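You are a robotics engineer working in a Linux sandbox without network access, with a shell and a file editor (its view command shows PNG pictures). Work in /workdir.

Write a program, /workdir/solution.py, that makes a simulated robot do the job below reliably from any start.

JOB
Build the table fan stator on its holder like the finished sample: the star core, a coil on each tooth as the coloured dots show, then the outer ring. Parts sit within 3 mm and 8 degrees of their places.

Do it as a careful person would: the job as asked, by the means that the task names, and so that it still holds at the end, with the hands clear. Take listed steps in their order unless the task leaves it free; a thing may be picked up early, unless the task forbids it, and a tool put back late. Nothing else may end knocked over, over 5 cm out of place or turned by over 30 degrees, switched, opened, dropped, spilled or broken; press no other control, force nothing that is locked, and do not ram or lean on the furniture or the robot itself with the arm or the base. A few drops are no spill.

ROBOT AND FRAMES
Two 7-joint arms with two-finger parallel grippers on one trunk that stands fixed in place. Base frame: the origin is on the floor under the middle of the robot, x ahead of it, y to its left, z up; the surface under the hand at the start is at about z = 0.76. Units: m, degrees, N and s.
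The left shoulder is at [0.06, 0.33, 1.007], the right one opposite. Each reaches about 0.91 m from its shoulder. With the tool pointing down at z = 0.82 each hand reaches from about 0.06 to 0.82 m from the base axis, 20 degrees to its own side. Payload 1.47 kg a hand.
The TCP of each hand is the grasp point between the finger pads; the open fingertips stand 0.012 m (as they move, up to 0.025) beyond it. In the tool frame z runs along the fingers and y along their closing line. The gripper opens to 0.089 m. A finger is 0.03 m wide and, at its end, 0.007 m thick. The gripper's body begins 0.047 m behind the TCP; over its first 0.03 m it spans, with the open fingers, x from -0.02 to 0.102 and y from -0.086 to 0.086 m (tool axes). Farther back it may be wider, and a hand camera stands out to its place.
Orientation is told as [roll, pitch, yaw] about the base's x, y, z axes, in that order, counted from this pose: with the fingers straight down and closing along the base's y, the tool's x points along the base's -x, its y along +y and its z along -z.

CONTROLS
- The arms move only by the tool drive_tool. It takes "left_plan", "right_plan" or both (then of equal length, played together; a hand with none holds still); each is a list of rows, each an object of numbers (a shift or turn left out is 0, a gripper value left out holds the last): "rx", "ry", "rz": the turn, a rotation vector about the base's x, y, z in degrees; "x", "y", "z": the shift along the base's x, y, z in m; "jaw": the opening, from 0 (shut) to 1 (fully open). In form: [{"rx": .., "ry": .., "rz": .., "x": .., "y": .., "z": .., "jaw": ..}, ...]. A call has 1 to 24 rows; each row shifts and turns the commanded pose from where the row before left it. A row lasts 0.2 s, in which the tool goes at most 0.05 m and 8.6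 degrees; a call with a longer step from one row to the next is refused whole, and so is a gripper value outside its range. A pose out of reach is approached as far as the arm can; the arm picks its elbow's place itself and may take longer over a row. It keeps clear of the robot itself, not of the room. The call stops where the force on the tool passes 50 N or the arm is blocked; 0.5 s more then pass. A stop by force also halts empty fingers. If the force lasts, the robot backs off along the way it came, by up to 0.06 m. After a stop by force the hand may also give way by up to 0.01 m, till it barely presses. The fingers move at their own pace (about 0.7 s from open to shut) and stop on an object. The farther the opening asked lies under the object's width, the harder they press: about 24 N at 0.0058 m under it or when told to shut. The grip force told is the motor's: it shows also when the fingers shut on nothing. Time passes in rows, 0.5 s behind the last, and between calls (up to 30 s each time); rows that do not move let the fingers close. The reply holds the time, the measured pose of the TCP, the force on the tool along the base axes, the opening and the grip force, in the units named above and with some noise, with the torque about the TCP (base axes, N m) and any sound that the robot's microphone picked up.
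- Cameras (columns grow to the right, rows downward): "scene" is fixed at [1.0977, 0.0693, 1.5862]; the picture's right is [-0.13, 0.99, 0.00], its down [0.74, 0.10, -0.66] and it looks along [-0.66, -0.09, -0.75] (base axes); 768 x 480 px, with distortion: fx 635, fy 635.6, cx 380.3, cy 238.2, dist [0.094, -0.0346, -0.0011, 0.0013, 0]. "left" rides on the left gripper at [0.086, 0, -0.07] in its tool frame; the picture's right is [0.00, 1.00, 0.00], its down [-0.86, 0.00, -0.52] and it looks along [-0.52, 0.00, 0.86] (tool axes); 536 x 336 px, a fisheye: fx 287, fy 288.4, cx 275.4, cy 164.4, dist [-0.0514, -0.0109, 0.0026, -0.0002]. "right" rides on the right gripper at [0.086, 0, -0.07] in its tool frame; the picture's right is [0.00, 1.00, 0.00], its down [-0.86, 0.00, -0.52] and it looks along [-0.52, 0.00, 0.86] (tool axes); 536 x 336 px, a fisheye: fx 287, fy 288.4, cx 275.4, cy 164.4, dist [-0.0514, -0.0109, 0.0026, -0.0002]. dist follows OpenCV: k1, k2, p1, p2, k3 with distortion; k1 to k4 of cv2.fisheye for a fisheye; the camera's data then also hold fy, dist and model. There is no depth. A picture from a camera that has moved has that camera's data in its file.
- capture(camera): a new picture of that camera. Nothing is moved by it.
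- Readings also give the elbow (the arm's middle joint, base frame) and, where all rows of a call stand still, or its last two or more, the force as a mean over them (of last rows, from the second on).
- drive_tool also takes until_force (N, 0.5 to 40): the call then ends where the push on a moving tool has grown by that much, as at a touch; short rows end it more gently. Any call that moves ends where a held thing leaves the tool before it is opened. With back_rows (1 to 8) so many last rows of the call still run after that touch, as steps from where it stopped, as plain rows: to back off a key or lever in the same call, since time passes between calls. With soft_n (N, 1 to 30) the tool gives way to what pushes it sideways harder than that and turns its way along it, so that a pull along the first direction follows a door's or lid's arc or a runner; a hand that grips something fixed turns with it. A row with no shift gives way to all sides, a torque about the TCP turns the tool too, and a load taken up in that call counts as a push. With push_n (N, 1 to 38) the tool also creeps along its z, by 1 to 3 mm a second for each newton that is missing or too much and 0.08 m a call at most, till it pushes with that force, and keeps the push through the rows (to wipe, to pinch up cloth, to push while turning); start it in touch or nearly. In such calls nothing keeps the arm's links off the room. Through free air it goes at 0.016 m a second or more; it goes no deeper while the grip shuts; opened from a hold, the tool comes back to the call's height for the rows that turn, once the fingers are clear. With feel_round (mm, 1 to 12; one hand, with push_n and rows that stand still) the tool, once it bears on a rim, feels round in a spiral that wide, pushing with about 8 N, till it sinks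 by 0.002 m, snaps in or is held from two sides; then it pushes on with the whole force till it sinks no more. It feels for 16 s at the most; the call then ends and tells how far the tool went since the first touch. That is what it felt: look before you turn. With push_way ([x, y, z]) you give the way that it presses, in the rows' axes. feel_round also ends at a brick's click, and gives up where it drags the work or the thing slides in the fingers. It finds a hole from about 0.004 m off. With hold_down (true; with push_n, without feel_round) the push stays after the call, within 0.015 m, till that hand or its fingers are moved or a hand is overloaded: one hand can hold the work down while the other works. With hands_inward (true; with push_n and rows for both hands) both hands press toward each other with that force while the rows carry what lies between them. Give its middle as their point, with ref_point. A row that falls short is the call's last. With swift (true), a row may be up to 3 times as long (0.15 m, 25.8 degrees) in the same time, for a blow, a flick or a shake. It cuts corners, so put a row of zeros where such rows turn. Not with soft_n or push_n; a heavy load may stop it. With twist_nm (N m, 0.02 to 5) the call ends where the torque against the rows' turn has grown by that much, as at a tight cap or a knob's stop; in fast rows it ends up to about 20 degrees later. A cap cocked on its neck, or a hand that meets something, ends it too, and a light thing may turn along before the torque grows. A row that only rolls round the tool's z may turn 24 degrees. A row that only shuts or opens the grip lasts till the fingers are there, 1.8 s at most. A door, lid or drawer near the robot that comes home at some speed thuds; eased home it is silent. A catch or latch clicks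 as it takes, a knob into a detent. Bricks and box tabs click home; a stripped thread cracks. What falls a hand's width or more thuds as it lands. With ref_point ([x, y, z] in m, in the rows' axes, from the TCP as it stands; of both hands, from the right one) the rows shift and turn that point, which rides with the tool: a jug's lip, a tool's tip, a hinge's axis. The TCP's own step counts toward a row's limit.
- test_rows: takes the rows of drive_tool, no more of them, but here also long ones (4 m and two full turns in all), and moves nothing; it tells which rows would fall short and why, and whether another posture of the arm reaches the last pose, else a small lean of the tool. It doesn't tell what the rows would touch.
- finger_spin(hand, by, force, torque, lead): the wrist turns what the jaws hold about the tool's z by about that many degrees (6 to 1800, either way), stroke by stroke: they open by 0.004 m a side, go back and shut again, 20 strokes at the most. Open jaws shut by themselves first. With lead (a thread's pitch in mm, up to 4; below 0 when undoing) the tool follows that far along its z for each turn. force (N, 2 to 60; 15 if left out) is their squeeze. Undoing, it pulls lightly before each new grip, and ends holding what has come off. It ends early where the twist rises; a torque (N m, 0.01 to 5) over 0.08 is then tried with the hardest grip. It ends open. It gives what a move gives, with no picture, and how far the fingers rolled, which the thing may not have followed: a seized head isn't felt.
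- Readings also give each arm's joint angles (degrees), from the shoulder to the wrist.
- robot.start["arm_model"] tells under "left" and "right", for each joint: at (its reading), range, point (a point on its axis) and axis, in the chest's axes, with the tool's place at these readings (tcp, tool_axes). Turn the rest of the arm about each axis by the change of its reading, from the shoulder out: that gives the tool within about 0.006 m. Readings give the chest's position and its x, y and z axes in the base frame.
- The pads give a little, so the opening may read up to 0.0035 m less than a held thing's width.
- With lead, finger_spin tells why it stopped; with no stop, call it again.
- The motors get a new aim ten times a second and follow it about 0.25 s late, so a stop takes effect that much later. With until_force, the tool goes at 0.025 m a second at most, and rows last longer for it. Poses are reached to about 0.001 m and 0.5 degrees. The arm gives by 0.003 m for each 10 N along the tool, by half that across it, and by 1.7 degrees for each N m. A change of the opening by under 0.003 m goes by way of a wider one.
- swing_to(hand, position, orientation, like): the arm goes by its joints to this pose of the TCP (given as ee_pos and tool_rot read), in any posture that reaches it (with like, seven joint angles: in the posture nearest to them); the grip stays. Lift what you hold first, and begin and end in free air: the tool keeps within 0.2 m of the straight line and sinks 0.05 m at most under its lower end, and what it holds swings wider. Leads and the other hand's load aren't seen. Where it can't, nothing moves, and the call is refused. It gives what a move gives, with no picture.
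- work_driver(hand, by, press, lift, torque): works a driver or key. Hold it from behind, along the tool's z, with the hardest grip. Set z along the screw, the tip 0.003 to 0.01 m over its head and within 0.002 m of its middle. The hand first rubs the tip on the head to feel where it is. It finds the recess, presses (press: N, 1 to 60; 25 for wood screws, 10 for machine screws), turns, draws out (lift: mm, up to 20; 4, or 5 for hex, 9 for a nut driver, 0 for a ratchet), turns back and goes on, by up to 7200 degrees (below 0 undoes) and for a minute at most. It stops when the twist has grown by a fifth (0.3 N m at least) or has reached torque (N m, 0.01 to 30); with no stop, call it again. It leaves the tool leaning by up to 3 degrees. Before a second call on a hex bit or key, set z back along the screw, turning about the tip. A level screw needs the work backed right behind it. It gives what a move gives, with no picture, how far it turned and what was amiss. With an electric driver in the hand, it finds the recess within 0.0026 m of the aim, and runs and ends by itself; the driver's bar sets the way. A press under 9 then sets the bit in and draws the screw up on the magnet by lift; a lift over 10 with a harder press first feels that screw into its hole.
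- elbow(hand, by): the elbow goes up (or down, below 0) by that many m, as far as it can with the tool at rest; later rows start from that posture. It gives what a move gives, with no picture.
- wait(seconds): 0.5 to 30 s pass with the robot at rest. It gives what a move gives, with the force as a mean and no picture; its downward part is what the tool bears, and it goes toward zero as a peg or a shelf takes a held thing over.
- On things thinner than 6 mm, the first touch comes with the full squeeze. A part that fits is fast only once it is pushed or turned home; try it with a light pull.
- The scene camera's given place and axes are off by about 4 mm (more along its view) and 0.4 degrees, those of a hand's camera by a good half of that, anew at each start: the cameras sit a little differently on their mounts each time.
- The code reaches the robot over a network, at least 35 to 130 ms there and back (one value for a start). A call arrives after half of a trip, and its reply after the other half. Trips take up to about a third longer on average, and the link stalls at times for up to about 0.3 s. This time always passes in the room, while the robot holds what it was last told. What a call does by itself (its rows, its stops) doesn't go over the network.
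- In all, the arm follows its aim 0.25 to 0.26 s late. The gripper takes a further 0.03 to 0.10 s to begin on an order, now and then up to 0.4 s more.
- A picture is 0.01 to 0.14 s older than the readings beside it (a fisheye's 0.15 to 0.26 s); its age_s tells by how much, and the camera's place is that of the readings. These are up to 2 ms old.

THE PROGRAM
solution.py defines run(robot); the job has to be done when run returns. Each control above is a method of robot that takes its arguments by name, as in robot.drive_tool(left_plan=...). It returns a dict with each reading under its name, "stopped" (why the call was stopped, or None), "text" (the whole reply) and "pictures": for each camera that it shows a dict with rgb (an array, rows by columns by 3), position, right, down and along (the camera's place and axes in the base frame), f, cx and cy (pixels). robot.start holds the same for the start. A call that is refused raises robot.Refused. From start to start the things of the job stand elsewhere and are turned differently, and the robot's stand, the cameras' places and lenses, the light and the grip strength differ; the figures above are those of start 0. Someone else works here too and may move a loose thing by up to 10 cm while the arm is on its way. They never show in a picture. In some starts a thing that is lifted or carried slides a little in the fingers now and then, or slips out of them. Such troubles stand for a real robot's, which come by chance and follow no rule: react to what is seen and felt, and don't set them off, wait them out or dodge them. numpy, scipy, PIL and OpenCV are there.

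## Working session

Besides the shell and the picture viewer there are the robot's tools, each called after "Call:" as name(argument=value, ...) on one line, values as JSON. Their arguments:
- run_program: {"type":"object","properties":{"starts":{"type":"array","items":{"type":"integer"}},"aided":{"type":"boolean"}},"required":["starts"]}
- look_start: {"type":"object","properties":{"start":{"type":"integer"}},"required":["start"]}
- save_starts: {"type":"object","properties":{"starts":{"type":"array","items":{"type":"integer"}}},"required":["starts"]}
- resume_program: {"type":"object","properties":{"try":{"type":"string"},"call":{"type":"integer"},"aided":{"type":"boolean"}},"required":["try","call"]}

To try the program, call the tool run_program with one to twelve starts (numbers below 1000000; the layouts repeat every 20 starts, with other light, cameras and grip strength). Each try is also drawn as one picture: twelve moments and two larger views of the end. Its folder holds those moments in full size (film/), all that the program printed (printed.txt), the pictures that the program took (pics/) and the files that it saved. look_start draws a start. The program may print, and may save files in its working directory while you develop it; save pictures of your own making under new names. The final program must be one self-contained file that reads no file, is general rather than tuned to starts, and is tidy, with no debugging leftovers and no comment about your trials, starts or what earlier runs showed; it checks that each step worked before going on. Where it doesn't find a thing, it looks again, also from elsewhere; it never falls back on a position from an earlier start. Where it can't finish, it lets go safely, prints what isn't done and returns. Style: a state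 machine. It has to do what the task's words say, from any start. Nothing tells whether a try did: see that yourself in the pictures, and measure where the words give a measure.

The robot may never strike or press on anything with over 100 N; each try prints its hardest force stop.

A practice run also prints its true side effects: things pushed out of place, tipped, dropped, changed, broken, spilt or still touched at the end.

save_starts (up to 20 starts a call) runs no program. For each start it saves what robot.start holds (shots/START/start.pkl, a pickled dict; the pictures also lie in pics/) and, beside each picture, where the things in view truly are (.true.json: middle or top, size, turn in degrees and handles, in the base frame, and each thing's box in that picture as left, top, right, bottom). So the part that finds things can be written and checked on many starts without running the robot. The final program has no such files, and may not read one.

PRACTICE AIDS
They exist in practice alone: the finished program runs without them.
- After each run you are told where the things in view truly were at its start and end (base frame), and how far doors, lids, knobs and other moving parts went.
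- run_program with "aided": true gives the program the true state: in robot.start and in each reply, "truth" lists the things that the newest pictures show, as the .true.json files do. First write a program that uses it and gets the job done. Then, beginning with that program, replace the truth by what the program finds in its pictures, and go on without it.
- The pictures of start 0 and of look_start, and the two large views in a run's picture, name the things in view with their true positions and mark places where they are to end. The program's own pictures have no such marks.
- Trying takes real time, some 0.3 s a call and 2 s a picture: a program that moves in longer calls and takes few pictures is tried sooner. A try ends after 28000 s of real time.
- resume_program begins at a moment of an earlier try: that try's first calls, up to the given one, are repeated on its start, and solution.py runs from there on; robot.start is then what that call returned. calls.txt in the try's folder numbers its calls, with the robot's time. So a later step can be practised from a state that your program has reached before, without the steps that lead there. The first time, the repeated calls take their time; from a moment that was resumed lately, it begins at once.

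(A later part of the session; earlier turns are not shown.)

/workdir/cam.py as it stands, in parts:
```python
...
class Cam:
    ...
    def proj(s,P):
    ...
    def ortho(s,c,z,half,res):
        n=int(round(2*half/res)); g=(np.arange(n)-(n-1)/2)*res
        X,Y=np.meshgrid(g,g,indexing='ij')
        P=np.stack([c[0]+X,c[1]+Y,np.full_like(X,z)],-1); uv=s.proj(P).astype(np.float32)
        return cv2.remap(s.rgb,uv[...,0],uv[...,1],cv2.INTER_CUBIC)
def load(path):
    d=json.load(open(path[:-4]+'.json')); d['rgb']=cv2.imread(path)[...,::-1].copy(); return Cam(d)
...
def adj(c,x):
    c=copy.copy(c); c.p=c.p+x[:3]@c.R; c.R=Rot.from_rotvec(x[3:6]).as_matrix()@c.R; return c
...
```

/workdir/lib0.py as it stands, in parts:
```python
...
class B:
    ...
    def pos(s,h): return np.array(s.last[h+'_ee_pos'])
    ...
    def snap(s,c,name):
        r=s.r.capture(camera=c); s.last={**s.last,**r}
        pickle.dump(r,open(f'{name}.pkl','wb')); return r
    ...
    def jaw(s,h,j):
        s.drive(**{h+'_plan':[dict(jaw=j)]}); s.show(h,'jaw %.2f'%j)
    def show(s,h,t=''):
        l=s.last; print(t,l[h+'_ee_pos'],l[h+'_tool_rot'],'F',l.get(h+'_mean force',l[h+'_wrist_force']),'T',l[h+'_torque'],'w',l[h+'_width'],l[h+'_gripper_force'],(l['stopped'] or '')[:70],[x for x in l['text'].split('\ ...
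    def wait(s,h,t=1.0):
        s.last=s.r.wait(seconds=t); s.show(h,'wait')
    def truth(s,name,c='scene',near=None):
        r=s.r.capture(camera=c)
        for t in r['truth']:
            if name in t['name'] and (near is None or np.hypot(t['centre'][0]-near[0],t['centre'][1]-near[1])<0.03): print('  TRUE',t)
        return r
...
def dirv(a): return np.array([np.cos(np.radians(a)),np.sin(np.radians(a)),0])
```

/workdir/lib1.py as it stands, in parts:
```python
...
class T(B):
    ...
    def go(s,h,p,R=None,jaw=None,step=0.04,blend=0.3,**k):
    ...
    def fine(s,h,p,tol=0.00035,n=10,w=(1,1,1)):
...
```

Call:
run_program(starts=[0], aided=true)

```text
start 0: the program ran to its end; ended at 162 s after 106 calls; force stops 0; side effects: none; picture: runs/006_start0/film.png
truly, at the start (base frame, m): star core middle [0.603, 0.159, 0.77], turned -83.0 degrees; blue coil middle [0.662, 0.071, 0.776], turned -160.0 degrees; blue coil middle [0.557, -0.115, 0.776], turned 178.0 degrees; blue coil middle [0.502, 0.166, 0.776], turned 36.0 degrees; blue coil middle [0.511, 0.309, 0.776], turned -23.0 degrees; yellow coil middle [0.472, -0.083, 0.776], turned -148.0 degrees; yellow coil middle [0.653, -0.081, 0.776], turned 52.0 degrees; yellow coil middle [0.587, -0.198, 0.776], turned -159.0 degrees; yellow coil middle [0.641, -0.187, 0.776], turned -7.0 degrees; outer ring middle [0.594, -0.308, 0.77], turned -101.0 degrees; finished sample stator middle [0.615, 0.322, 0.79], turned -90.0 degrees; oil can middle [0.755, -0.29, 0.853], turned 110.0 degrees
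truly, at the end (base frame, m): star core middle [0.59, 0.0, 0.786], turned -90.0 degrees; blue coil middle [0.662, 0.071, 0.776], turned -160.0 degrees; blue coil middle [0.557, -0.115, 0.776], turned 178.0 degrees; blue coil middle [0.502, 0.166, 0.776], turned 36.0 degrees; blue coil middle [0.511, 0.309, 0.776], turned -23.0 degrees; yellow coil middle [0.472, -0.083, 0.776], turned -148.0 degrees; yellow coil middle [0.653, -0.081, 0.776], turned 52.0 degrees; yellow coil middle [0.587, -0.198, 0.776], turned -159.0 degrees; yellow coil middle [0.641, -0.187, 0.776], turned -7.0 degrees; outer ring middle [0.594, -0.308, 0.77], turned -101.0 degrees; plastic tub middle [0.85, 0.09, 0.803], turned 90.0 degrees; finished sample stator middle [0.615, 0.322, 0.79], turned -90.0 degrees; oil can middle [0.755, -0.29, 0.853], turned 110.0 degrees; parts tray middle [0.8, 0.3, 0.772], turned 90.0 degrees; rewound fan stator middle [0.9, -0.15, 0.837], turned 160.0 degrees; rewound fan bottom cover middle [0.9, -0.15, 0.778], turned 160.0 degrees
 0.1]
go e=[ 1.3 -1.9 -1.5] [0.4283, -0.1076, 0.8995] [-0.2, 0.2, -76.0] F [-0.5, -0.3, -0.1] T [-0.02, -0.02, 0.03] w 0.0267 0.0  []
    drift [-0.1 -0.2 -0.1]
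go e=[ 0.8 -1.6 -0.4] [0.498, -0.0737, 0.917] [-0.1, -0.2, -84.4] F [-0.2, 0.6, -0.4] T [0.02, 0.02, 0.0] w 0.0267 0.1  []
    drift [ 0.   0.1 -0.3]
go e=[ 0.4  0.4 -2.5] [0.5147, -0.1852, 0.9013] [-0.1, 0.1, -80.6] F [-0.1, 0.7, 0.1] T [0.02, 0.0, -0.02] w 0.0267 0.1  []
    drift [ 0.1 -0.2  0.1]
go e=[ 1.5 -1.8 -0.2] [0.4798, -0.0737, 0.8889] [0.1, 0.0, -132.2] F [-0.2, -0.2, 0.8] T [0.03, 0.02, -0.02] w 0.0267 0.1  []
    drift [ 0.   0.8 -0.4]
go e=[ 1.8 -1.5 -0.4] [0.4518, -0.3015, 0.9996] [0.0, 0.0, -10.8] F [0.3, -0.7, -0.2] T [-0.01, 0.01, -0.01] w 0.0267 0.0  []
go e=[-1.4  1.2 -1.8] [0.5975, 0.1936, 0.8282] [0.2, 0.0, 6.7] F [-0.2, -0.4, -0.4] T [-0.03, 0.05, -0.02] w 0.0501 0.1  []
go e=[-1.4  1.7 -0.2] [0.5975, 0.1941, 0.7918] [0.2, 0.0, 7.2] F [0.1, 0.1, -1.2] T [0.02, -0.02, 0.0] w 0.0501 0.1  []
fine 9 [ 0.3 -0.4 -0.3] [0.2, 0.0, 7.1]
jaw 0.00 [0.5992, 0.1925, 0.7922] [0.2, -0.1, 7.2] F [0.14, 0.53, 0.27] T [-0.13, -0.11, -0.01] w 0.0345 24.2  []
go e=[ 0.9 -1.4 -0.7] [0.5998, 0.191, 0.8493] [0.2, 0.0, 7.1] F [-0.3, -0.7, -4.8] T [0.12, -0.03, -0.02] w 0.0345 24.3  []
go e=[0.9 1.1 1.3] [0.5904, 0.0348, 0.8513] [0.0, 0.1, 0.0] F [-0.1, 0.4, -4.9] T [0.12, 0.01, 0.01] w 0.0345 23.6  []
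go e=[0.3 0.2 2.3] [0.5898, 0.0339, 0.8243] [-0.1, 0.1, 0.0] F [0.2, -0.8, -4.5] T [0.17, 0.0, 0.02] w 0.0345 23.6  []
fine 9 [0.3 0.2 0.3] [-0.1, 0.1, 0.0]
  TRUE {'name': 'star core', 'centre': [0.59, -0.001, 0.8], 'size': [0.104, 0.104, 0.02], 'yaw': -90.0, 'tilt': 0, 'foot_top_z': [0.79, 0.81]}
go e=[ 0.2  0.7 15.6] [0.5897, 0.0344, 0.8156] [0.0, 0.1, 0.1] F [1.3, 2.0, -4.8] T [0.22, 0.02, -0.01] w 0.0345 24.1 stopped in row 7 (left hand): the force on the tool changed by as much []
wait [0.5898, 0.0344, 0.8157] [0.1, 0.1, 0.0] F [0.07, 2.42, -4.39] T [0.22, 0.0, 0.0] w 0.0345 24.1  []
  TRUE {'name': 'star core', 'centre': [0.59, -0.001, 0.794], 'size': [0.104, 0.104, 0.02], 'yaw': -90.0, 'tilt': 0, 'foot_top_z': [0.783, 0.804]}
jaw 0.50 [0.5899, 0.0329, 0.8171] [0.1, 0.1, 0.0] F [-0.03, 0.57, -0.89] T [0.06, 0.0, 0.01] w 0.0441 0.1  []
go e=[-2.5 -0.7  0.4] [0.587, 0.033, 0.8604] [0.1, 0.1, 0.0] F [-0.2, 0.5, -0.8] T [0.0, -0.01, -0.01] w 0.0441 0.0  []
  TRUE {'name': 'star core', 'centre': [0.59, 0.0, 0.786], 'size': [0.104, 0.104, 0.02], 'yaw': -90.0, 'tilt': 0, 'foot_top_z': [0.776, 0.796]}
```

```bash
cd /workdir; cut -c1-170 $(ls -d runs/* | tail -1)/printed.txt | sed "s/'size': [^]]*],//"
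```

```text
go e=[0.6 1.1 2.3] [0.6053, -0.2517, 0.8323] [0.1, 0.0, -10.9] F [-0.3, 0.2, 0.6] T [0.01, -0.02, 0.0] w 0.0266 0.0  []
go e=[0.7 1.8 2.7] [0.6054, -0.251, 0.7897] [0.2, -0.1, -10.8] F [0.3, 0.7, 0.2] T [-0.02, 0.0, 0.03] w 0.0266 0.1  []
fine 9 [0.2 0.  0.1] [0.2, -0.1, -10.9]
jaw 0.00 [0.605, -0.2527, 0.7871] [0.2, -0.1, -10.8] F [0.12, 0.36, -0.15] T [0.0, 0.06, 0.09] w 0.0081 24.6  []
go e=[ 0.8 -0.8  0.7] [0.6055, -0.2536, 0.8307] [0.1, 0.2, -11.0] F [0.2, -1.1, -3.1] T [0.21, -0.02, -0.02] w 0.0081 23.6  []
wait [0.6057, -0.2533, 0.8303] [0.0, 0.1, -11.0] F [0.04, -0.18, -3.74] T [0.25, -0.08, 0.0] w 0.0081 24.1  []
  TRUE {'name': 'outer ring', 'centre': [0.594, -0.309, 0.812],  'yaw': -101.0, 'tilt': 1, 'foot_top_z': [0.801, 0.823]}
wait [0.6056, -0.2533, 0.8303] [0.0, 0.1, -11.0] F [0.02, 0.01, -3.79] T [0.21, -0.06, 0.02] w 0.0081 23.8  []
  TRUE {'name': 'outer ring', 'centre': [0.594, -0.309, 0.812],  'yaw': -101.0, 'tilt': 1, 'foot_top_z': [0.801, 0.823]}
go e=[-0.2 -0.2  0.9] [0.6045, -0.253, 0.7879] [-0.3, 0.0, -10.9] F [0.3, 0.5, -2.5] T [0.08, -0.03, 0.02] w 0.0081 23.7  []
jaw 0.30 [0.605, -0.2532, 0.7873] [0.1, 0.0, -10.9] F [0.24, 0.04, -0.48] T [0.0, -0.03, -0.01] w 0.027 0.0  []
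go e=[ 0.9 -1.4 -1.6] [0.6056, -0.2542, 0.8284] [0.1, 0.0, -11.0] F [0.1, -0.6, -0.3] T [0.0, -0.01, -0.03] w 0.027 0.2  []
go e=[-1.   0.2 -0.2] [0.6037, -0.2526, 0.7908] [0.1, 0.0, -10.9] F [0.6, 0.0, -0.3] T [-0.03, -0.02, -0.01] w 0.027 0.1  []
fine 1 [-0.1  0.2  0. ] [0.1, 0.0, -10.9]
jaw 0.00 [0.6046, -0.2526, 0.791] [0.1, 0.0, -10.9] F [-0.27, 0.04, 0.32] T [0.02, 0.22, -0.01] w 0.0082 23.7  []
go e=[0.4 0.1 0.5] [0.6051, -0.2527, 0.8305] [0.2, 0.0, -10.9] F [0.7, 0.9, -3.0] T [0.18, -0.01, 0.02] w 0.0082 23.6  []
wait [0.605, -0.2528, 0.8302] [0.2, 0.0, -10.9] F [0.06, 0.03, -3.79] T [0.2, -0.05, 0.02] w 0.0082 23.8  []
  TRUE {'name': 'outer ring', 'centre': [0.593, -0.308, 0.808],  'yaw': -101.0, 'tilt': 2, 'foot_top_z': [0.796, 0.819]}
wait [0.605, -0.2528, 0.8302] [0.2, 0.0, -10.9] F [0.01, -0.04, -3.88] T [0.22, -0.07, 0.0] w 0.0082 24.0  []
  TRUE {'name': 'outer ring', 'centre': [0.593, -0.308, 0.807],  'yaw': -101.0, 'tilt': 2, 'foot_top_z': [0.796, 0.819]}
go e=[ 0.8 -0.8  0.4] [0.6055, -0.2536, 0.7914] [-0.2, 0.0, -10.9] F [-0.2, -0.1, -1.8] T [-0.1, -0.06, 0.02] w 0.0082 23.8  []
jaw 0.30 [0.6055, -0.2535, 0.7914] [-0.2, 0.0, -10.9] F [-0.06, 0.08, -0.42] T [-0.01, 0.0, 0.01] w 0.0266 0.0  []
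go e=[2.1 0.8 0.9] [0.6068, -0.252, 0.8309] [-0.2, -0.1, -10.9] F [0.7, -1.1, -0.6] T [0.02, -0.01, 0.01] w 0.0266 0.0  []
go e=[2.7 0.4 1.7] [0.6074, -0.2524, 0.7967] [-0.2, 0.0, -10.9] F [-0.1, 0.3, 0.2] T [0.0, 0.0, 0.02] w 0.0266 0.1  []
fine 2 [-0.2 -0.1 -0.3] [-0.2, 0.0, -10.9]
jaw 0.00 [0.6044, -0.253, 0.7947] [-0.2, 0.0, -10.9] F [-0.52, 0.09, 0.19] T [-0.03, -0.18, 0.0] w 0.0079 23.6  []
go e=[ 0.4 -1.2 -0.6] [0.6051, -0.254, 0.8294] [0.1, 0.0, -10.9] F [0.1, -0.2, -4.3] T [0.23, 0.0, 0.01] w 0.0079 23.1  []
wait [0.6051, -0.2538, 0.8293] [0.2, 0.0, -10.9] F [0.06, 0.03, -3.93] T [0.23, -0.05, -0.01] w 0.0082 23.4  []
  TRUE {'name': 'outer ring', 'centre': [0.594, -0.309, 0.802],  'yaw': -101.0, 'tilt': 3, 'foot_top_z': [0.788, 0.815]}
wait [0.6051, -0.2538, 0.8293] [0.2, 0.0, -10.9] F [0.0, 0.06, -3.86] T [0.22, -0.02, 0.0] w 0.0082 23.9  []
  TRUE {'name': 'outer ring', 'centre': [0.594, -0.309, 0.801],  'yaw': -101.0, 'tilt': 3, 'foot_top_z': [0.788, 0.815]}
go e=[-0.3  0.1  0.5] [0.6044, -0.2527, 0.7955] [-0.3, -0.1, -10.9] F [1.0, 0.7, -1.6] T [-0.02, 0.0, -0.05] w 0.008 23.6  []
jaw 0.30 [0.6039, -0.2532, 0.7949] [-0.2, -0.1, -11.0] F [0.19, -0.12, -0.48] T [-0.04, -0.03, 0.01] w 0.0267 0.0  []
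go e=[-0.8  0.   0. ] [0.6039, -0.2528, 0.83] [-0.2, -0.1, -11.0] F [-0.1, -0.3, 0.2] T [0.06, 0.01, 0.01] w 0.0267 0.1  []
go e=[-3.  -1.1  0.7] [0.447, -0.3011, 1.0007] [0.3, -0.4, -11.1] F [0.1, -0.1, 1.0] T [0.0, 0.0, 0.01] w 0.0267 0.0  []
go e=[-0.7 -0.3 -0.7] [0.5267, -0.1963, 0.8809] [-0.1, -0.1, -23.1] F [-0.2, -0.6, 0.7] T [0.04, 0.01, 0.0] w 0.0267 0.0  []
    drift [-0.4  0.5 -0.1]
go e=[ 0.6 -0.4  0. ] [0.5633, -0.0678, 0.9043] [0.0, -0.1, -151.5] F [1.0, 0.1, 0.4] T [0.0, 0.02, -0.01] w 0.0267 0.2  []
    drift [-0.5  0.2  0. ]
go e=[-0.4 -0.4 -0.8] [0.5083, -0.0634, 0.9118] [0.1, -0.1, -20.4] F [1.0, 0.4, -0.6] T [-0.05, 0.02, 0.01] w 0.0267 0.1  []
    drift [ 0.1 -0.2  0.2]
go e=[ 0.2 -1.1 -0.6] [0.5717, -0.2444, 0.9086] [0.0, 0.2, -51.3] F [0.6, 0.5, -0.1] T [-0.03, -0.03, 0.01] w 0.0267 0.0  []
    drift [-0.3 -0.3  0. ]
go e=[ 0.3 -2.2 -1.1] [0.5729, -0.1439, 0.8909] [-0.1, -0.2, -96.0] F [0.3, -0.9, 0.4] T [-0.02, 0.01, -0.01] w 0.0267 0.1  []
    drift [0. 0. 0.]
go e=[-0.3 -2.6 -0.2] [0.4054, -0.2277, 0.9066] [0.1, 0.2, -136.5] F [0.7, -0.5, 0.2] T [0.0, 0.0, 0.02] w 0.0267 0.1  []
    drift [ 0.6  0.1 -0.1]
go e=[ 0.5 -2.8 -0.9] [0.5236, -0.1761, 0.919] [0.1, 0.0, 163.4] F [-0.2, -0.1, -0.3] T [0.0, -0.04, 0.03] w 0.0267 0.0  []
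    drift [-0.1 -0.1  0. ]
go e=[ 0.4 -1.9 -1.3] [0.5375, -0.1218, 0.9062] [-0.1, -0.3, -89.9] F [0.0, -0.2, 1.0] T [-0.02, 0.0, 0.04] w 0.0267 0.0  []
    drift [ 0.1 -1.   0.1]
go e=[ 1.3 -1.9 -1.5] [0.4283, -0.1076, 0.8995] [-0.2, 0.2, -76.0] F [-0.5, -0.3, -0.1] T [-0.02, -0.02, 0.03] w 0.0267 0.0  []
    drift [-0.1 -0.2 -0.1]
go e=[ 0.8 -1.6 -0.4] [0.498, -0.0737, 0.917] [-0.1, -0.2, -84.4] F [-0.2, 0.6, -0.4] T [0.02, 0.02, 0.0] w 0.0267 0.1  []
    drift [ 0.   0.1 -0.3]
go e=[ 0.4  0.4 -2.5] [0.5147, -0.1852, 0.9013] [-0.1, 0.1, -80.6] F [-0.1, 0.7, 0.1] T [0.02, 0.0, -0.02] w 0.0267 0.1  []
    drift [ 0.1 -0.2  0.1]
go e=[ 1.5 -1.8 -0.2] [0.4798, -0.0737, 0.8889] [0.1, 0.0, -132.2] F [-0.2, -0.2, 0.8] T [0.03, 0.02, -0.02] w 0.0267 0.1  []
    drift [ 0.   0.8 -0.4]
go e=[ 1.8 -1.5 -0.4] [0.4518, -0.3015, 0.9996] [0.0, 0.0, -10.8] F [0.3, -0.7, -0.2] T [-0.01, 0.01, -0.01] w 0.0267 0.0  []
go e=[-1.4  1.2 -1.8] [0.5975, 0.1936, 0.8282] [0.2, 0.0, 6.7] F [-0.2, -0.4, -0.4] T [-0.03, 0.05, -0.02] w 0.0501 0.1  []
go e=[-1.4  1.7 -0.2] [0.5975, 0.1941, 0.7918] [0.2, 0.0, 7.2] F [0.1, 0.1, -1.2] T [0.02, -0.02, 0.0] w 0.0501 0.1  []
fine 9 [ 0.3 -0.4 -0.3] [0.2, 0.0, 7.1]
jaw 0.00 [0.5992, 0.1925, 0.7922] [0.2, -0.1, 7.2] F [0.14, 0.53, 0.27] T [-0.13, -0.11, -0.01] w 0.0345 24.2  []
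go e=[ 0.9 -1.4 -0.7] [0.5998, 0.191, 0.8493] [0.2, 0.0, 7.1] F [-0.3, -0.7, -4.8] T [0.12, -0.03, -0.02] w 0.0345 24.3  []
go e=[0.9 1.1 1.3] [0.5904, 0.0348, 0.8513] [0.0, 0.1, 0.0] F [-0.1, 0.4, -4.9] T [0.12, 0.01, 0.01] w 0.0345 23.6  []
go e=[0.3 0.2 2.3] [0.5898, 0.0339, 0.8243] [-0.1, 0.1, 0.0] F [0.2, -0.8, -4.5] T [0.17, 0.0, 0.02] w 0.0345 23.6  []
fine 9 [0.3 0.2 0.3] [-0.1, 0.1, 0.0]
  TRUE {'name': 'star core', 'centre': [0.59, -0.001, 0.8],  'yaw': -90.0, 'tilt': 0, 'foot_top_z': [0.79, 0.81]}
go e=[ 0.2  0.7 15.6] [0.5897, 0.0344, 0.8156] [0.0, 0.1, 0.1] F [1.3, 2.0, -4.8] T [0.22, 0.02, -0.01] w 0.0345 24.1 stopped in row 7 (left hand): the force on the tool 
wait [0.5898, 0.0344, 0.8157] [0.1, 0.1, 0.0] F [0.07, 2.42, -4.39] T [0.22, 0.0, 0.0] w 0.0345 24.1  []
  TRUE {'name': 'star core', 'centre': [0.59, -0.001, 0.794],  'yaw': -90.0, 'tilt': 0, 'foot_top_z': [0.783, 0.804]}
jaw 0.50 [0.5899, 0.0329, 0.8171] [0.1, 0.1, 0.0] F [-0.03, 0.57, -0.89] T [0.06, 0.0, 0.01] w 0.0441 0.1  []
go e=[-2.5 -0.7  0.4] [0.587, 0.033, 0.8604] [0.1, 0.1, 0.0] F [-0.2, 0.5, -0.8] T [0.0, -0.01, -0.01] w 0.0441 0.0  []
  TRUE {'name': 'star core', 'centre': [0.59, 0.0, 0.786],  'yaw': -90.0, 'tilt': 0, 'foot_top_z': [0.776, 0.796]}
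```

```bash
cd /workdir; cat lib0.py lib1.py > solution.py; cat >> solution.py <<'E'
def run(robot):
    b=T(robot); b.verbose=False
    H=np.array([0.59,0.0,0.768]); rng=np.random.default_rng(1)
    for h,sg,o in (('left',1,'right'),('right',-1,'left')):
        b.go(o,[0.35,-0.35*sg,1.05])
        n=0
        for yaw in [0,45,90,135,180,225]:
            for (d,z,lat) in [(0.0,0.84,0),(0.04,0.90,0.03*(-1)**(yaw//45)),(-0.03,0.83,-0.02*(-1)**(yaw//45))]:
                p=H-d*dirv(sg*yaw)+lat*dirv(sg*yaw+90); p[2]=z
                b.go(h,p,sg*yaw); b.last=robot.wait(seconds=0.5); r0=b.last
                r=b.snap(h,f'{h}{n}'); pickle.dump((r0,r),open(f'{h}{n}.pkl','wb')); n+=1
                b.show(h)
        b.go(h,[0.45,0.1*sg,1.0],sg*100)
        b.go(h,[0.4,0.25*sg,1.0],0)
E
```

```text
(no output)
```

Call:
run_program(starts=[0])

```text
start 0: the program ran to its end; ended at 116 s after 114 calls; force stops 0; side effects: none; picture: runs/007_start0/film.png
truly, at the start (base frame, m): star core middle [0.603, 0.159, 0.77], turned -83.0 degrees; blue coil middle [0.662, 0.071, 0.776], turned -160.0 degrees; blue coil middle [0.557, -0.115, 0.776], turned 178.0 degrees; blue coil middle [0.502, 0.166, 0.776], turned 36.0 degrees; blue coil middle [0.511, 0.309, 0.776], turned -23.0 degrees; yellow coil middle [0.472, -0.083, 0.776], turned -148.0 degrees; yellow coil middle [0.653, -0.081, 0.776], turned 52.0 degrees; yellow coil middle [0.587, -0.198, 0.776], turned -159.0 degrees; yellow coil middle [0.641, -0.187, 0.776], turned -7.0 degrees; outer ring middle [0.594, -0.308, 0.77], turned -101.0 degrees; finished sample stator middle [0.615, 0.322, 0.79], turned -90.0 degrees; oil can middle [0.755, -0.29, 0.853], turned 110.0 degrees
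truly, at the end (base frame, m): star core middle [0.603, 0.159, 0.77], turned -83.0 degrees; blue coil middle [0.662, 0.071, 0.776], turned -160.0 degrees; blue coil middle [0.557, -0.115, 0.776], turned 178.0 degrees; blue coil middle [0.502, 0.166, 0.776], turned 36.0 degrees; blue coil middle [0.511, 0.309, 0.776], turned -23.0 degrees; yellow coil middle [0.472, -0.083, 0.776], turned -148.0 degrees; yellow coil middle [0.653, -0.081, 0.776], turned 52.0 degrees; yellow coil middle [0.587, -0.198, 0.776], turned -159.0 degrees; yellow coil middle [0.641, -0.187, 0.776], turned -7.0 degrees; outer ring middle [0.594, -0.308, 0.77], turned -101.0 degrees; finished sample stator middle [0.615, 0.322, 0.79], turned -90.0 degrees; oil can middle [0.755, -0.29, 0.853], turned 110.0 degrees
89 0.1  ['taken']
 [0.5593, 0.0215, 0.832] [0.0, 0.1, 179.9] F [0.16, -0.23, -0.09] T [-0.04, -0.03, 0.01] w 0.0889 0.1  ['taken']
 [0.5897, -0.0006, 0.8381] [-0.1, 0.1, -135.2] F [0.06, 0.09, 0.0] T [0.02, 0.02, 0.02] w 0.0889 0.3  ['taken']
 [0.5958, 0.0494, 0.9003] [-0.1, 0.1, -135.2] F [-0.14, -0.2, 0.08] T [-0.04, -0.04, -0.04] w 0.0889 0.0  ['taken']
 [0.5814, -0.0347, 0.8294] [0.0, 0.1, -135.1] F [-0.04, -0.22, -0.07] T [0.02, 0.0, -0.03] w 0.0889 0.0  ['taken']
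 [0.5897, 0.001, 0.8397] [0.2, 0.0, 0.0] F [-0.15, -0.07, -0.01] T [0.02, -0.01, 0.02] w 0.0889 0.0  ['taken']
 [0.5514, 0.03, 0.9005] [0.2, 0.0, 0.0] F [-0.16, 0.0, -0.36] T [0.03, 0.0, 0.01] w 0.0889 0.1  ['taken']
 [0.6218, -0.0179, 0.8303] [0.2, 0.0, 0.0] F [-0.24, -0.08, 0.23] T [-0.01, 0.02, 0.01] w 0.0889 0.1  ['taken']
 [0.5891, -0.0002, 0.8407] [0.1, -0.1, -45.0] F [0.02, 0.02, -0.18] T [0.02, -0.02, 0.02] w 0.0889 0.0  ['taken']
 [0.5399, 0.0071, 0.8991] [0.1, -0.1, -45.0] F [0.02, -0.06, 0.06] T [-0.01, -0.01, 0.0] w 0.0889 0.0  ['taken']
 [0.6255, -0.0086, 0.8291] [0.1, -0.1, -45.0] F [0.01, 0.3, -0.09] T [0.0, 0.0, 0.0] w 0.0889 0.1  ['taken']
 [0.589, -0.0013, 0.8404] [0.1, 0.1, -89.9] F [0.16, 0.01, 0.07] T [-0.01, 0.01, 0.03] w 0.0889 0.0  ['taken']
 [0.6104, 0.0287, 0.8865] [0.1, -0.1, -89.9] F [-0.08, -0.05, -0.2] T [-0.03, -0.02, 0.0] w 0.0889 0.1  ['taken']
 [0.566, -0.0379, 0.8201] [0.1, -0.1, -89.9] F [-0.22, -0.05, -0.15] T [-0.01, -0.02, 0.05] w 0.0889 0.1  ['taken']
 [0.5872, -0.0051, 0.8343] [0.2, 0.1, -135.2] F [-0.02, -0.3, 0.12] T [-0.03, -0.02, -0.04] w 0.0889 0.0  ['taken']
 [0.595, 0.04, 0.892] [0.1, 0.1, -135.2] F [-0.03, -0.23, -0.02] T [0.0, 0.0, -0.01] w 0.0889 0.0  ['taken']
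 [0.5816, -0.0403, 0.8245] [0.1, 0.1, -135.2] F [-0.04, 0.26, -0.27] T [0.0, 0.02, 0.01] w 0.0889 0.1  ['taken']
 [0.5889, -0.0041, 0.8358] [0.0, 0.0, 179.6] F [-0.16, 0.0, 0.07] T [0.0, 0.01, 0.03] w 0.0889 0.0  ['taken']
 [0.6269, -0.0325, 0.8961] [0.0, 0.0, 179.6] F [-0.06, -0.18, -0.29] T [-0.01, 0.01, -0.02] w 0.0889 0.1  ['taken']
 [0.5591, 0.0178, 0.8293] [0.0, 0.0, 179.5] F [-0.25, 0.08, -0.08] T [0.01, -0.02, -0.01] w 0.0889 0.1  ['taken']
 [0.5904, -0.0016, 0.8388] [0.0, 0.0, 134.9] F [-0.54, -0.01, -0.02] T [0.01, -0.01, -0.02] w 0.0889 0.1  ['taken']
 [0.638, -0.0097, 0.8989] [0.0, 0.0, 134.9] F [0.1, -0.05, -0.02] T [-0.03, -0.02, -0.01] w 0.0889 0.0  ['taken']
 [0.5535, 0.0054, 0.8299] [0.0, 0.2, 134.8] F [0.03, -0.06, 0.17] T [0.0, -0.01, -0.03] w 0.0889 0.0  ['taken']
```

```bash
cd /workdir; cat > m2.py <<'E'
from cam import *
from scipy.optimize import least_squares
import glob,sys
d=sorted(glob.glob('runs/*'))[-1]+'/'
R0=np.diag([-1.,1,-1])
def dots(c,H,z,r=0.072):
    out=[]
    for k in range(8):
        p=H+r*np.array([np.cos(k*np.pi/4),np.sin(k*np.pi/4)])
        for it in range(4):
            o=c.ortho(p,z,0.010,0.0002).astype(float)
            s=(o[...,2]-o[...,0]) if k%2==0 else (o[...,1]-o[...,2])
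            lo,hi=np.percentile(s,[25,90]); w=np.clip((s-lo)/(hi-lo+1e-6)*2-0.5,0,1)
            n=len(w); g=(np.arange(n)-(n-1)/2)*0.0002
            w*=np.hypot(*np.meshgrid(g,g))<0.0085
            p=p+np.array([w.sum(1)@g,w.sum(0)@g])/(w.sum()+1e-6)
        rr=np.sqrt(w.sum()/np.pi)*0.0002
        out.append(np.r_[c.proj([*p,z]),float(0.0057<rr<0.0065 and hi-lo>40)])
    return out
for h in ['left','right']:
    RS=[pickle.load(open(d+f'{h}{i}.pkl','rb')) for i in range(18)]
    cams=[Cam(r[1]['pictures'][h]) for r in RS]
    rel=[]
    for (r0,r),c in zip(RS,cams):
        R=Rot.from_euler('xyz',r0[h+'_tool_rot'],degrees=True).as_matrix()@R0
        rel.append(np.r_[(c.p-r0[h+'_ee_pos'])@R*1000,(c.R@R)[2]])
    print('mount',np.mean(rel,0).round(3),np.std(rel,0).round(4))
    U=np.array([dots(c,np.array([0.59,0]),0.768) for c in cams]); ok=U[...,2]>0; U=U[...,:2]; print(ok.sum(1))
    for free in (0,1):
        def res(x):
            a=x[3]+np.arange(8)*np.pi/4
            P=np.c_[x[0]+x[4]*np.cos(a),x[1]+x[4]*np.sin(a),np.full(8,x[2])]
            o=[]
            for c,u in zip(cams,U):
                c=adj(c,x[5:]); c.f*=1+x[11]; c.fy*=1+x[11]; c.cx+=x[12]*287; c.cy+=x[13]*287
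                o.append(c.proj(P)-u)
            return np.r_[(np.array(o)*ok[...,None]).ravel()/0.15,x[11:]*(1 if free else 1e6)]
        s=least_squares(res,np.r_[0.59,0,0.768,0,0.072,np.zeros(9)],x_scale=0.001,loss='soft_l1')
        print(h,np.round(s.x*1000,2),np.median(np.abs(s.fun[:-3].reshape(-1,8,2)[ok]))*0.15*1.48)
        print('   +-',np.sqrt(np.diag(np.linalg.inv(s.jac.T@s.jac))*1e6).round(2))
    print((s.fun[:-3].reshape(-1,8,2).sum(1)/ok.sum(1)[:,None]*0.15).round(2).T)
E
python3 m2.py
```

```text
mount [ 85.708   0.391 -69.064  -0.517  -0.      0.856] [8.720e-01 6.602e-01 1.736e-01 6.000e-04 4.000e-04 4.000e-04]
[8 8 7 8 8 7 8 8 7 8 8 7 8 8 7 8 8 7]
left [ 5.8897e+02 -3.2000e-01  7.6577e+02  7.3000e-01  7.2160e+01 -2.3600e+00
  2.0000e-01  6.3100e+00 -2.2900e+00 -2.0500e+00  1.0500e+00 -0.0000e+00
  0.0000e+00 -0.0000e+00] 0.17436980988540596
   +- [0.02 0.01 6.19 0.46 0.03 0.05 3.19 5.3  0.29 0.28 0.46 0.   0.   0.  ]
left [ 5.8897e+02 -3.2000e-01  7.6623e+02  7.8000e-01  7.2170e+01 -2.3400e+00
  3.7000e-01  6.2300e+00 -5.7300e+00 -2.3000e+00  1.1000e+00 -1.9100e+00
  2.9000e-01 -3.6000e+00] 0.14899969151694875
   +- [0.02 0.01 6.16 0.45 0.04 0.07 3.18 5.27 2.14 2.39 0.46 0.91 2.47 2.29]
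[[-0.25  0.06 -0.01 -0.07  0.02  0.04  0.54 -0.02 -0.03 -0.02  0.02 -0.2
  -0.02  0.07  0.18 -0.06  0.05 -0.05]
 [-0.32  0.1   0.43 -0.3   0.15  0.16  0.03 -0.07  0.06  0.12 -0.04 -0.08
  -0.1  -0.    0.06  0.22 -0.09 -0.41]]
mount [ 8.5446e+01  2.7000e-01 -7.0158e+01 -5.1700e-01 -1.0000e-03  8.5600e-01] [7.463e-01 7.158e-01 1.367e-01 6.000e-04 6.000e-04 4.000e-04]
[8 8 7 8 8 7 8 8 6 8 8 7 8 8 7 8 8 7]
right [ 5.9032e+02 -5.4000e-01  7.6566e+02  1.4100e+00  7.2110e+01 -1.5300e+00
 -1.9900e+00  4.0600e+00  8.0800e+00 -5.8900e+00 -1.8000e+00  0.0000e+00
  0.0000e+00 -0.0000e+00] 0.19929594434261047
   +- [0.01 0.01 7.76 0.49 0.04 0.06 4.02 6.64 0.31 0.32 0.48 0.   0.   0.  ]
right [ 5.9032e+02 -5.4000e-01  7.6620e+02  1.4500e+00  7.2100e+01 -1.4700e+00
 -1.7400e+00  3.4200e+00  6.4500e+00 -9.2100e+00 -1.8300e+00  1.0200e+00
  3.4600e+00 -1.7700e+00] 0.1841488032142024
   +- [0.01 0.01 7.79 0.48 0.04 0.07 4.03 6.68 2.07 2.39 0.49 1.   2.48 2.23]
[[-0.03  0.05  0.1  -0.05  0.05  0.09  0.24 -0.24 -0.06 -0.43 -0.04 -0.16
   0.23  0.12 -0.07  0.2  -0.15 -0.18]
 [ 0.14  0.06 -0.22  0.09  0.01 -0.08  0.15  0.24 -0.02 -0.34 -0.03  0.16
  -0.15 -0.16  0.35  0.02 -0.02 -0.18]]
```

```bash
cd /workdir; cat > m3.py <<'E'
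exec(open('m2.py').read().split("for h in ['left','right']:")[0])
for h in ['left','right']:
    RS=[pickle.load(open(d+f'{h}{i}.pkl','rb')) for i in range(18)]
    cams=[Cam(r[1]['pictures'][h]) for r in RS]
    Rs=[Rot.from_euler('xyz',r0[h+'_tool_rot'],degrees=True).as_matrix()@R0 for r0,r in RS]
    T=np.array([r0[h+'_ee_pos'] for r0,r in RS])
    D=np.array([c.p for c in cams])-T
    M=np.array([[0,1,0],[-0.856,0,-0.517],[-0.517,0,0.856]]); u,_,vt=np.linalg.svd(M); M=u@vt
    for i in range(18):
        c=cams[i]; Rc=c.R.T@M
        print(h,i,np.round((D[i]-Rc@[0.086,0,-0.07])*1000,2),np.round(Rot.from_matrix(Rc@Rs[i].T).as_rotvec(degrees=True),2),RS[i][1]['pictures'][h]['age_s'],RS[i][1]['pictures'][h]['position'])
E
python3 m3.py
```

```text
left 0 [-0.45 -0.42 -0.66] [-0.02  0.04  0.  ] 0.215 [5.044e-01 7.000e-04 9.106e-01]
left 1 [-0.74 -0.75 -0.75] [-0.02  0.04 -0.02] 0.223 [0.4635 0.0301 0.9694]
left 2 [-0.75 -0.78 -1.16] [0.01 0.04 0.  ] 0.232 [ 0.5322 -0.0235  0.898 ]
left 3 [-0.66 -0.02 -1.14] [-0.03  0.01 -0.05] 0.214 [ 0.5288 -0.0609  0.9088]
left 4 [-0.54 -0.73 -0.93] [-0.02  0.   -0.06] 0.222 [ 0.5212 -0.1099  0.9675]
left 5 [-0.81 -0.29 -1.1 ] [ 0.01  0.06 -0.03] 0.228 [ 0.5348 -0.0262  0.9001]
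left 6 [-0.77 -0.5  -1.08] [-0.02  0.01 -0.09] 0.229 [ 0.5896 -0.0863  0.9094]
left 7 [-1.1  -0.01 -1.09] [-0.03  0.03 -0.09] 0.205 [ 0.5597 -0.1255  0.9699]
left 8 [-1.09 -0.29 -1.07] [-0.01  0.02 -0.08] 0.217 [ 0.6097 -0.0578  0.8998]
left 9 [-0.98 -0.32 -0.74] [-0.05  0.05 -0.09] 0.212 [ 0.6511 -0.061   0.9094]
left 10 [-1.2  -0.12 -1.12] [-0.04  0.06 -0.08] 0.213 [ 0.6991 -0.0691  0.9691]
left 11 [-1.4  -0.54 -0.94] [-0.05  0.06 -0.08] 0.215 [ 0.6144 -0.0541  0.8982]
left 12 [-1.46 -0.69 -0.95] [-0.02  0.07 -0.06] 0.206 [ 6.746e-01 -2.000e-04  9.093e-01]
left 13 [-1.27 -0.74 -0.74] [-0.02  0.07 -0.03] 0.215 [ 0.7152 -0.0312  0.9703]
left 14 [-1.17 -0.4  -1.04] [-0.01  0.07 -0.04] 0.217 [0.6441 0.0209 0.901 ]
left 15 [-1.04 -0.68 -0.88] [-0.03  0.03 -0.08] 0.222 [0.6498 0.0591 0.9073]
left 16 [-1.26 -0.96 -0.68] [-0.02  0.05 -0.08] 0.208 [0.6557 0.1088 0.9697]
left 17 [-1.48 -1.04 -0.59] [-0.03  0.03 -0.01] 0.21 [0.6408 0.0249 0.8989]
right 0 [ 0.77 -1.05 -0.04] [-0.04  0.03 -0.03] 0.199 [ 5.045e-01 -2.000e-04  9.097e-01]
right 1 [ 0.76 -1.06 -0.05] [-0.03  0.03 -0.04] 0.177 [0.4662 0.0288 0.9705]
right 2 [ 0.96 -1.04  0.05] [-0.03  0.03 -0.03] 0.175 [ 0.5368 -0.0191  0.9004]
right 3 [ 0.49 -1.23  0.07] [-0.06  0.04 -0.05] 0.183 [0.5287 0.0595 0.9106]
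right 4 [ 0.66 -1.25  0.17] [-0.07  0.05 -0.05] 0.171 [0.4797 0.0668 0.9691]
right 5 [ 0.71 -1.32  0.28] [-0.06  0.03 -0.04] 0.184 [0.5653 0.051  0.8992]
right 6 [-0.01 -1.44  0.22] [-0.05  0.05 -0.09] 0.175 [0.5889 0.0832 0.9107]
right 7 [ 0.71 -1.3   0.22] [ 0.02  0.04 -0.07] 0.177 [0.611  0.1135 0.9566]
right 8 [ 0.15 -1.31  0.23] [ 0.01  0.07 -0.09] 0.187 [0.5661 0.0469 0.8902]
right 9 [ 0.2  -1.29  0.29] [-0.02  0.02 -0.02] 0.169 [0.6482 0.0543 0.9047]
right 10 [ 0.14 -1.1   0.47] [ 0.    0.02 -0.09] 0.188 [0.6561 0.0994 0.9626]
right 11 [ 0.22 -1.01  0.18] [-0.01  0.02 -0.1 ] 0.175 [0.6428 0.0192 0.8948]
right 12 [ 0.08 -0.71  0.35] [-0.03  0.1  -0.09] 0.199 [ 0.6751 -0.0055  0.906 ]
right 13 [ 0.2  -0.9   0.43] [-0.03  0.09 -0.09] 0.194 [ 0.7132 -0.0341  0.9664]
right 14 [-0.01 -1.08  0.24] [-0.02  0.09 -0.  ] 0.187 [0.6452 0.016  0.8994]
right 15 [ 0.41 -0.62  0.24] [-0.    0.04 -0.06] 0.181 [ 0.6515 -0.0632  0.909 ]
right 16 [ 0.12 -0.69 -0.14] [ 0.01  0.05 -0.08] 0.193 [ 0.6988 -0.0714  0.9687]
right 17 [-0.04 -0.65  0.3 ] [ 0.01  0.08 -0.08] 0.195 [ 0.6139 -0.0562  0.9004]
```

```bash
cd /workdir; cat > m3.py <<'E'
exec(open('m2.py').read().split("for h in ['left','right']:")[0])
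np.set_printoptions(suppress=True,linewidth=200)
for h in ['left','right']:
    RS=[pickle.load(open(d+f'{h}{i}.pkl','rb')) for i in range(18)]
    cams=[Cam(r[1]['pictures'][h]) for r in RS]
    Rs=[Rot.from_euler('xyz',r0[h+'_tool_rot'],degrees=True).as_matrix()@R0 for r0,r in RS]
    T=np.array([r0[h+'_ee_pos'] for r0,r in RS])
    M=np.array([[0,1,0],[-0.856,0,-0.517],[-0.517,0,0.856]]); u,_,vt=np.linalg.svd(M); M=u@vt
    U=np.array([dots(c,np.array([0.59,0]),0.768) for c in cams]); ok=U[...,2]>0; U=U[...,:2]
    for mode in ['given','tcp+camR','tcp+toolR','given+toolR']:
        cs=[]
        for c,R,t in zip(cams,Rs,T):
            c=copy.copy(c); Rc=c.R.T@M if mode in('given','tcp+camR') else R
            if 'tcp' in mode: c.p=t+Rc@[0.086,0,-0.07]
            c.R=M@Rc.T; cs.append(c)
        def res(x):
            a=x[3]+np.arange(8)*np.pi/4
            P=np.c_[x[0]+x[4]*np.cos(a),x[1]+x[4]*np.sin(a),np.full(8,0.768)]
            o=[adj(c,x[5:]).proj(P)-u for c,u in zip(cs,U)]
            return np.r_[(np.array(o)*ok[...,None]).ravel()/0.15,x[2]-0.768]
        s=least_squares(res,np.r_[0.59,0,0.768,0,0.072,np.zeros(6)],x_scale=0.001,loss='soft_l1')
        print(h,mode,np.round(s.x*1000,2),np.median(np.abs(s.fun[:-1].reshape(-1,8,2)[ok]))*0.15*1.48)
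        if mode=='given':
            # per view pose error in base frame
            for i,(c,u) in enumerate(zip(cs,U)):
                a=s.x[3]+np.arange(8)*np.pi/4
                P=np.c_[0.59+0.072*np.cos(a),0.072*np.sin(a),np.full(8,0.768)]
                c=adj(c,s.x[5:])
                f=least_squares(lambda e:((c.proj(P+e)-u)*ok[i][:,None]).ravel(),np.zeros(3),x_scale=0.001)
                print('   ',i,(f.x*1000).round(2),((cams[i].p-T[i]-cams[i].R.T@M@[0.086,0,-0.07])*1000).round(2),np.std(f.fun).round(2))
E
python3 m3.py
```

```text
left given [588.97  -0.32 768.     0.71  72.16  -2.35   1.35   4.4   -2.28  -2.05   1.03] 0.17543442421351813
    0 [-1.03 -0.17  0.41] [-0.45 -0.42 -0.66] 0.1
    1 [-1.25 -0.31  0.2 ] [-0.74 -0.75 -0.75] 0.06
    2 [-1.3  -0.37  0.04] [-0.75 -0.78 -1.16] 0.11
    3 [-1.02 -0.27  0.26] [-0.66 -0.02 -1.14] 0.06
    4 [-1.19 -0.63  0.29] [-0.54 -0.73 -0.93] 0.06
    5 [-1.16 -0.43  0.19] [-0.81 -0.29 -1.1 ] 0.07
    6 [-0.68 -0.53  0.32] [-0.77 -0.5  -1.08] 0.11
    7 [-1.06 -0.24 -0.07] [-1.1  -0.01 -1.09] 0.06
    8 [-0.96 -0.53  0.4 ] [-1.09 -0.29 -1.07] 0.07
    9 [-0.8  -0.55  0.42] [-0.98 -0.32 -0.74] 0.07
    10 [-0.86 -0.36  0.29] [-1.2  -0.12 -1.12] 0.06
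    11 [-1.11 -0.45  0.18] [-1.4  -0.54 -0.94] 0.08
    12 [-0.89 -0.33  0.35] [-1.46 -0.69 -0.95] 0.09
    13 [-0.85 -0.33  0.27] [-1.27 -0.74 -0.74] 0.08
    14 [-0.8  -0.12  0.46] [-1.17 -0.4  -1.04] 0.1
    15 [-0.77 -0.11  0.3 ] [-1.04 -0.68 -0.88] 0.08
    16 [-0.99 -0.09  0.47] [-1.26 -0.96 -0.68] 0.06
    17 [-1.04 -0.44  0.38] [-1.48 -1.04 -0.59] 0.07
left tcp+camR [589.97   0.32 768.     1.3   71.97  -2.14   0.96   5.81  -1.14  -0.96   1.88] 0.17959072095187992
left tcp+toolR [590.04   0.36 768.     1.1   71.96  -2.12   0.93   5.84  -0.94  -0.8    0.77] 0.18168501003675827
left given+toolR [589.09  -0.26 768.    -0.5   72.1   -2.34   1.32   4.53  -1.98  -1.48  -1.19] 0.1949530787811773
right given [590.32  -0.54 768.     1.39  72.11  -1.52  -0.78   2.06   8.08  -5.89  -1.82] 0.19928064555921365
    0 [ 0.19 -0.53  0.03] [ 0.77 -1.05 -0.04] 0.07
    1 [ 0.24 -0.6  -0.  ] [ 0.76 -1.06 -0.05] 0.06
    2 [ 0.38 -0.62  0.19] [ 0.96 -1.04  0.05] 0.07
    3 [ 0.22 -0.4   0.17] [ 0.49 -1.23  0.07] 0.09
    4 [ 0.18 -0.49  0.17] [ 0.66 -1.25  0.17] 0.06
    5 [ 0.29 -0.56  0.11] [ 0.71 -1.32  0.28] 0.09
    6 [ 0.16 -0.31  0.21] [-0.01 -1.44  0.22] 0.07
    7 [ 0.52 -0.29  0.01] [ 0.71 -1.3   0.22] 0.05
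    8 [ 0.29 -0.41  0.3 ] [ 0.15 -1.31  0.23] 0.08
    9 [ 0.46 -0.76  0.32] [ 0.2  -1.29  0.29] 0.08
    10 [ 0.45 -0.4   0.36] [ 0.14 -1.1   0.47] 0.07
    11 [ 0.55 -0.51  0.19] [ 0.22 -1.01  0.18] 0.15
    12 [ 0.41 -0.4   0.33] [ 0.08 -0.71  0.35] 0.11
    13 [ 0.46 -0.49  0.47] [ 0.2  -0.9   0.43] 0.07
    14 [ 0.57 -0.56  0.08] [-0.01 -1.08  0.24] 0.11
    15 [ 0.55 -0.6   0.33] [ 0.41 -0.62  0.24] 0.08
    16 [ 0.38 -0.75  0.32] [ 0.12 -0.69 -0.14] 0.08
    17 [ 0.23 -0.66  0.32] [-0.04 -0.65  0.3 ] 0.08
right tcp+camR [589.93   0.42 768.     0.92  71.96  -1.79  -0.36   2.42   7.93  -6.8   -2.53] 0.17539362965890404
right tcp+toolR [590.     0.46 768.     0.88  71.95  -1.65  -0.4    2.46   8.25  -5.94  -3.26] 0.15503773727189354
right given+toolR [590.47  -0.49 768.     1.34  72.1   -1.46  -0.78   2.07   8.4   -4.87  -2.55] 0.18556357512651175
```

```bash
cd /workdir; cat lib0.py lib1.py > solution.py; cat >> solution.py <<'E'
def run(robot):
    b=T(robot); b.verbose=False; h='left'
    H=np.array([0.59,0.0004,0]); K=np.array([0.502,0.166,0])
    P=K+0.010*dirv(36)
    b.go(h,P+[0,0,0.86],36,jaw=0.45); b.snap(h,'k0'); b.go(h,P+[0,0,0.805]); b.fine(h,P+[0,0,0.805]); b.snap(h,'k1'); b.jaw(h,0); b.wait(h); zg=b.pos(h)[2]; b.snap(h,'k2')
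    b.go(h,P+[0,0,0.85]); b.truth('blue',near=K); b.snap(h,'k3')
    z=zg+0.0097; u=dirv(90); v=dirv(180)
    at=lambda r,dl=0,dz=0: H+u*(r+0.010)+v*dl+[0,0,z+dz]
    b.go(h,at(0.063,0,0.04),90); b.go(h,at(0.063))
    for n,(dl,dz) in enumerate([(0,0),(0.001,0),(-0.001,0),(0.0017,0),(-0.0017,0),(0,0.001),(0,-0.001),(0,0.0017),(0,0.0025),(0.0025,0)]):
        print('---',dl,dz)
        b.go(h,at(0.062,dl,dz)); b.fine(h,at(0.062,dl,dz),w=(1,0.4,1),tol=0.0003)
        if n==0: b.snap(h,'k4')
        b.go(h,b.cp[h]-u*0.021,step=0.002,until_force=8); b.wait(h,0.5)
        print('   r',((b.pos(h)-at(0))@u).round(4),'lat',((b.pos(h)-at(0))@v).round(4),'dz',(b.pos(h)[2]-z).round(4))
        b.truth('blue',near=H+u*0.05,c=h)
        if n==0: b.snap(h,'k5')
        b.go(h,b.cp[h]+u*((at(0.063)-b.cp[h])@u),step=0.005)
    b.truth('core')
E
```

```text
(no output)
```

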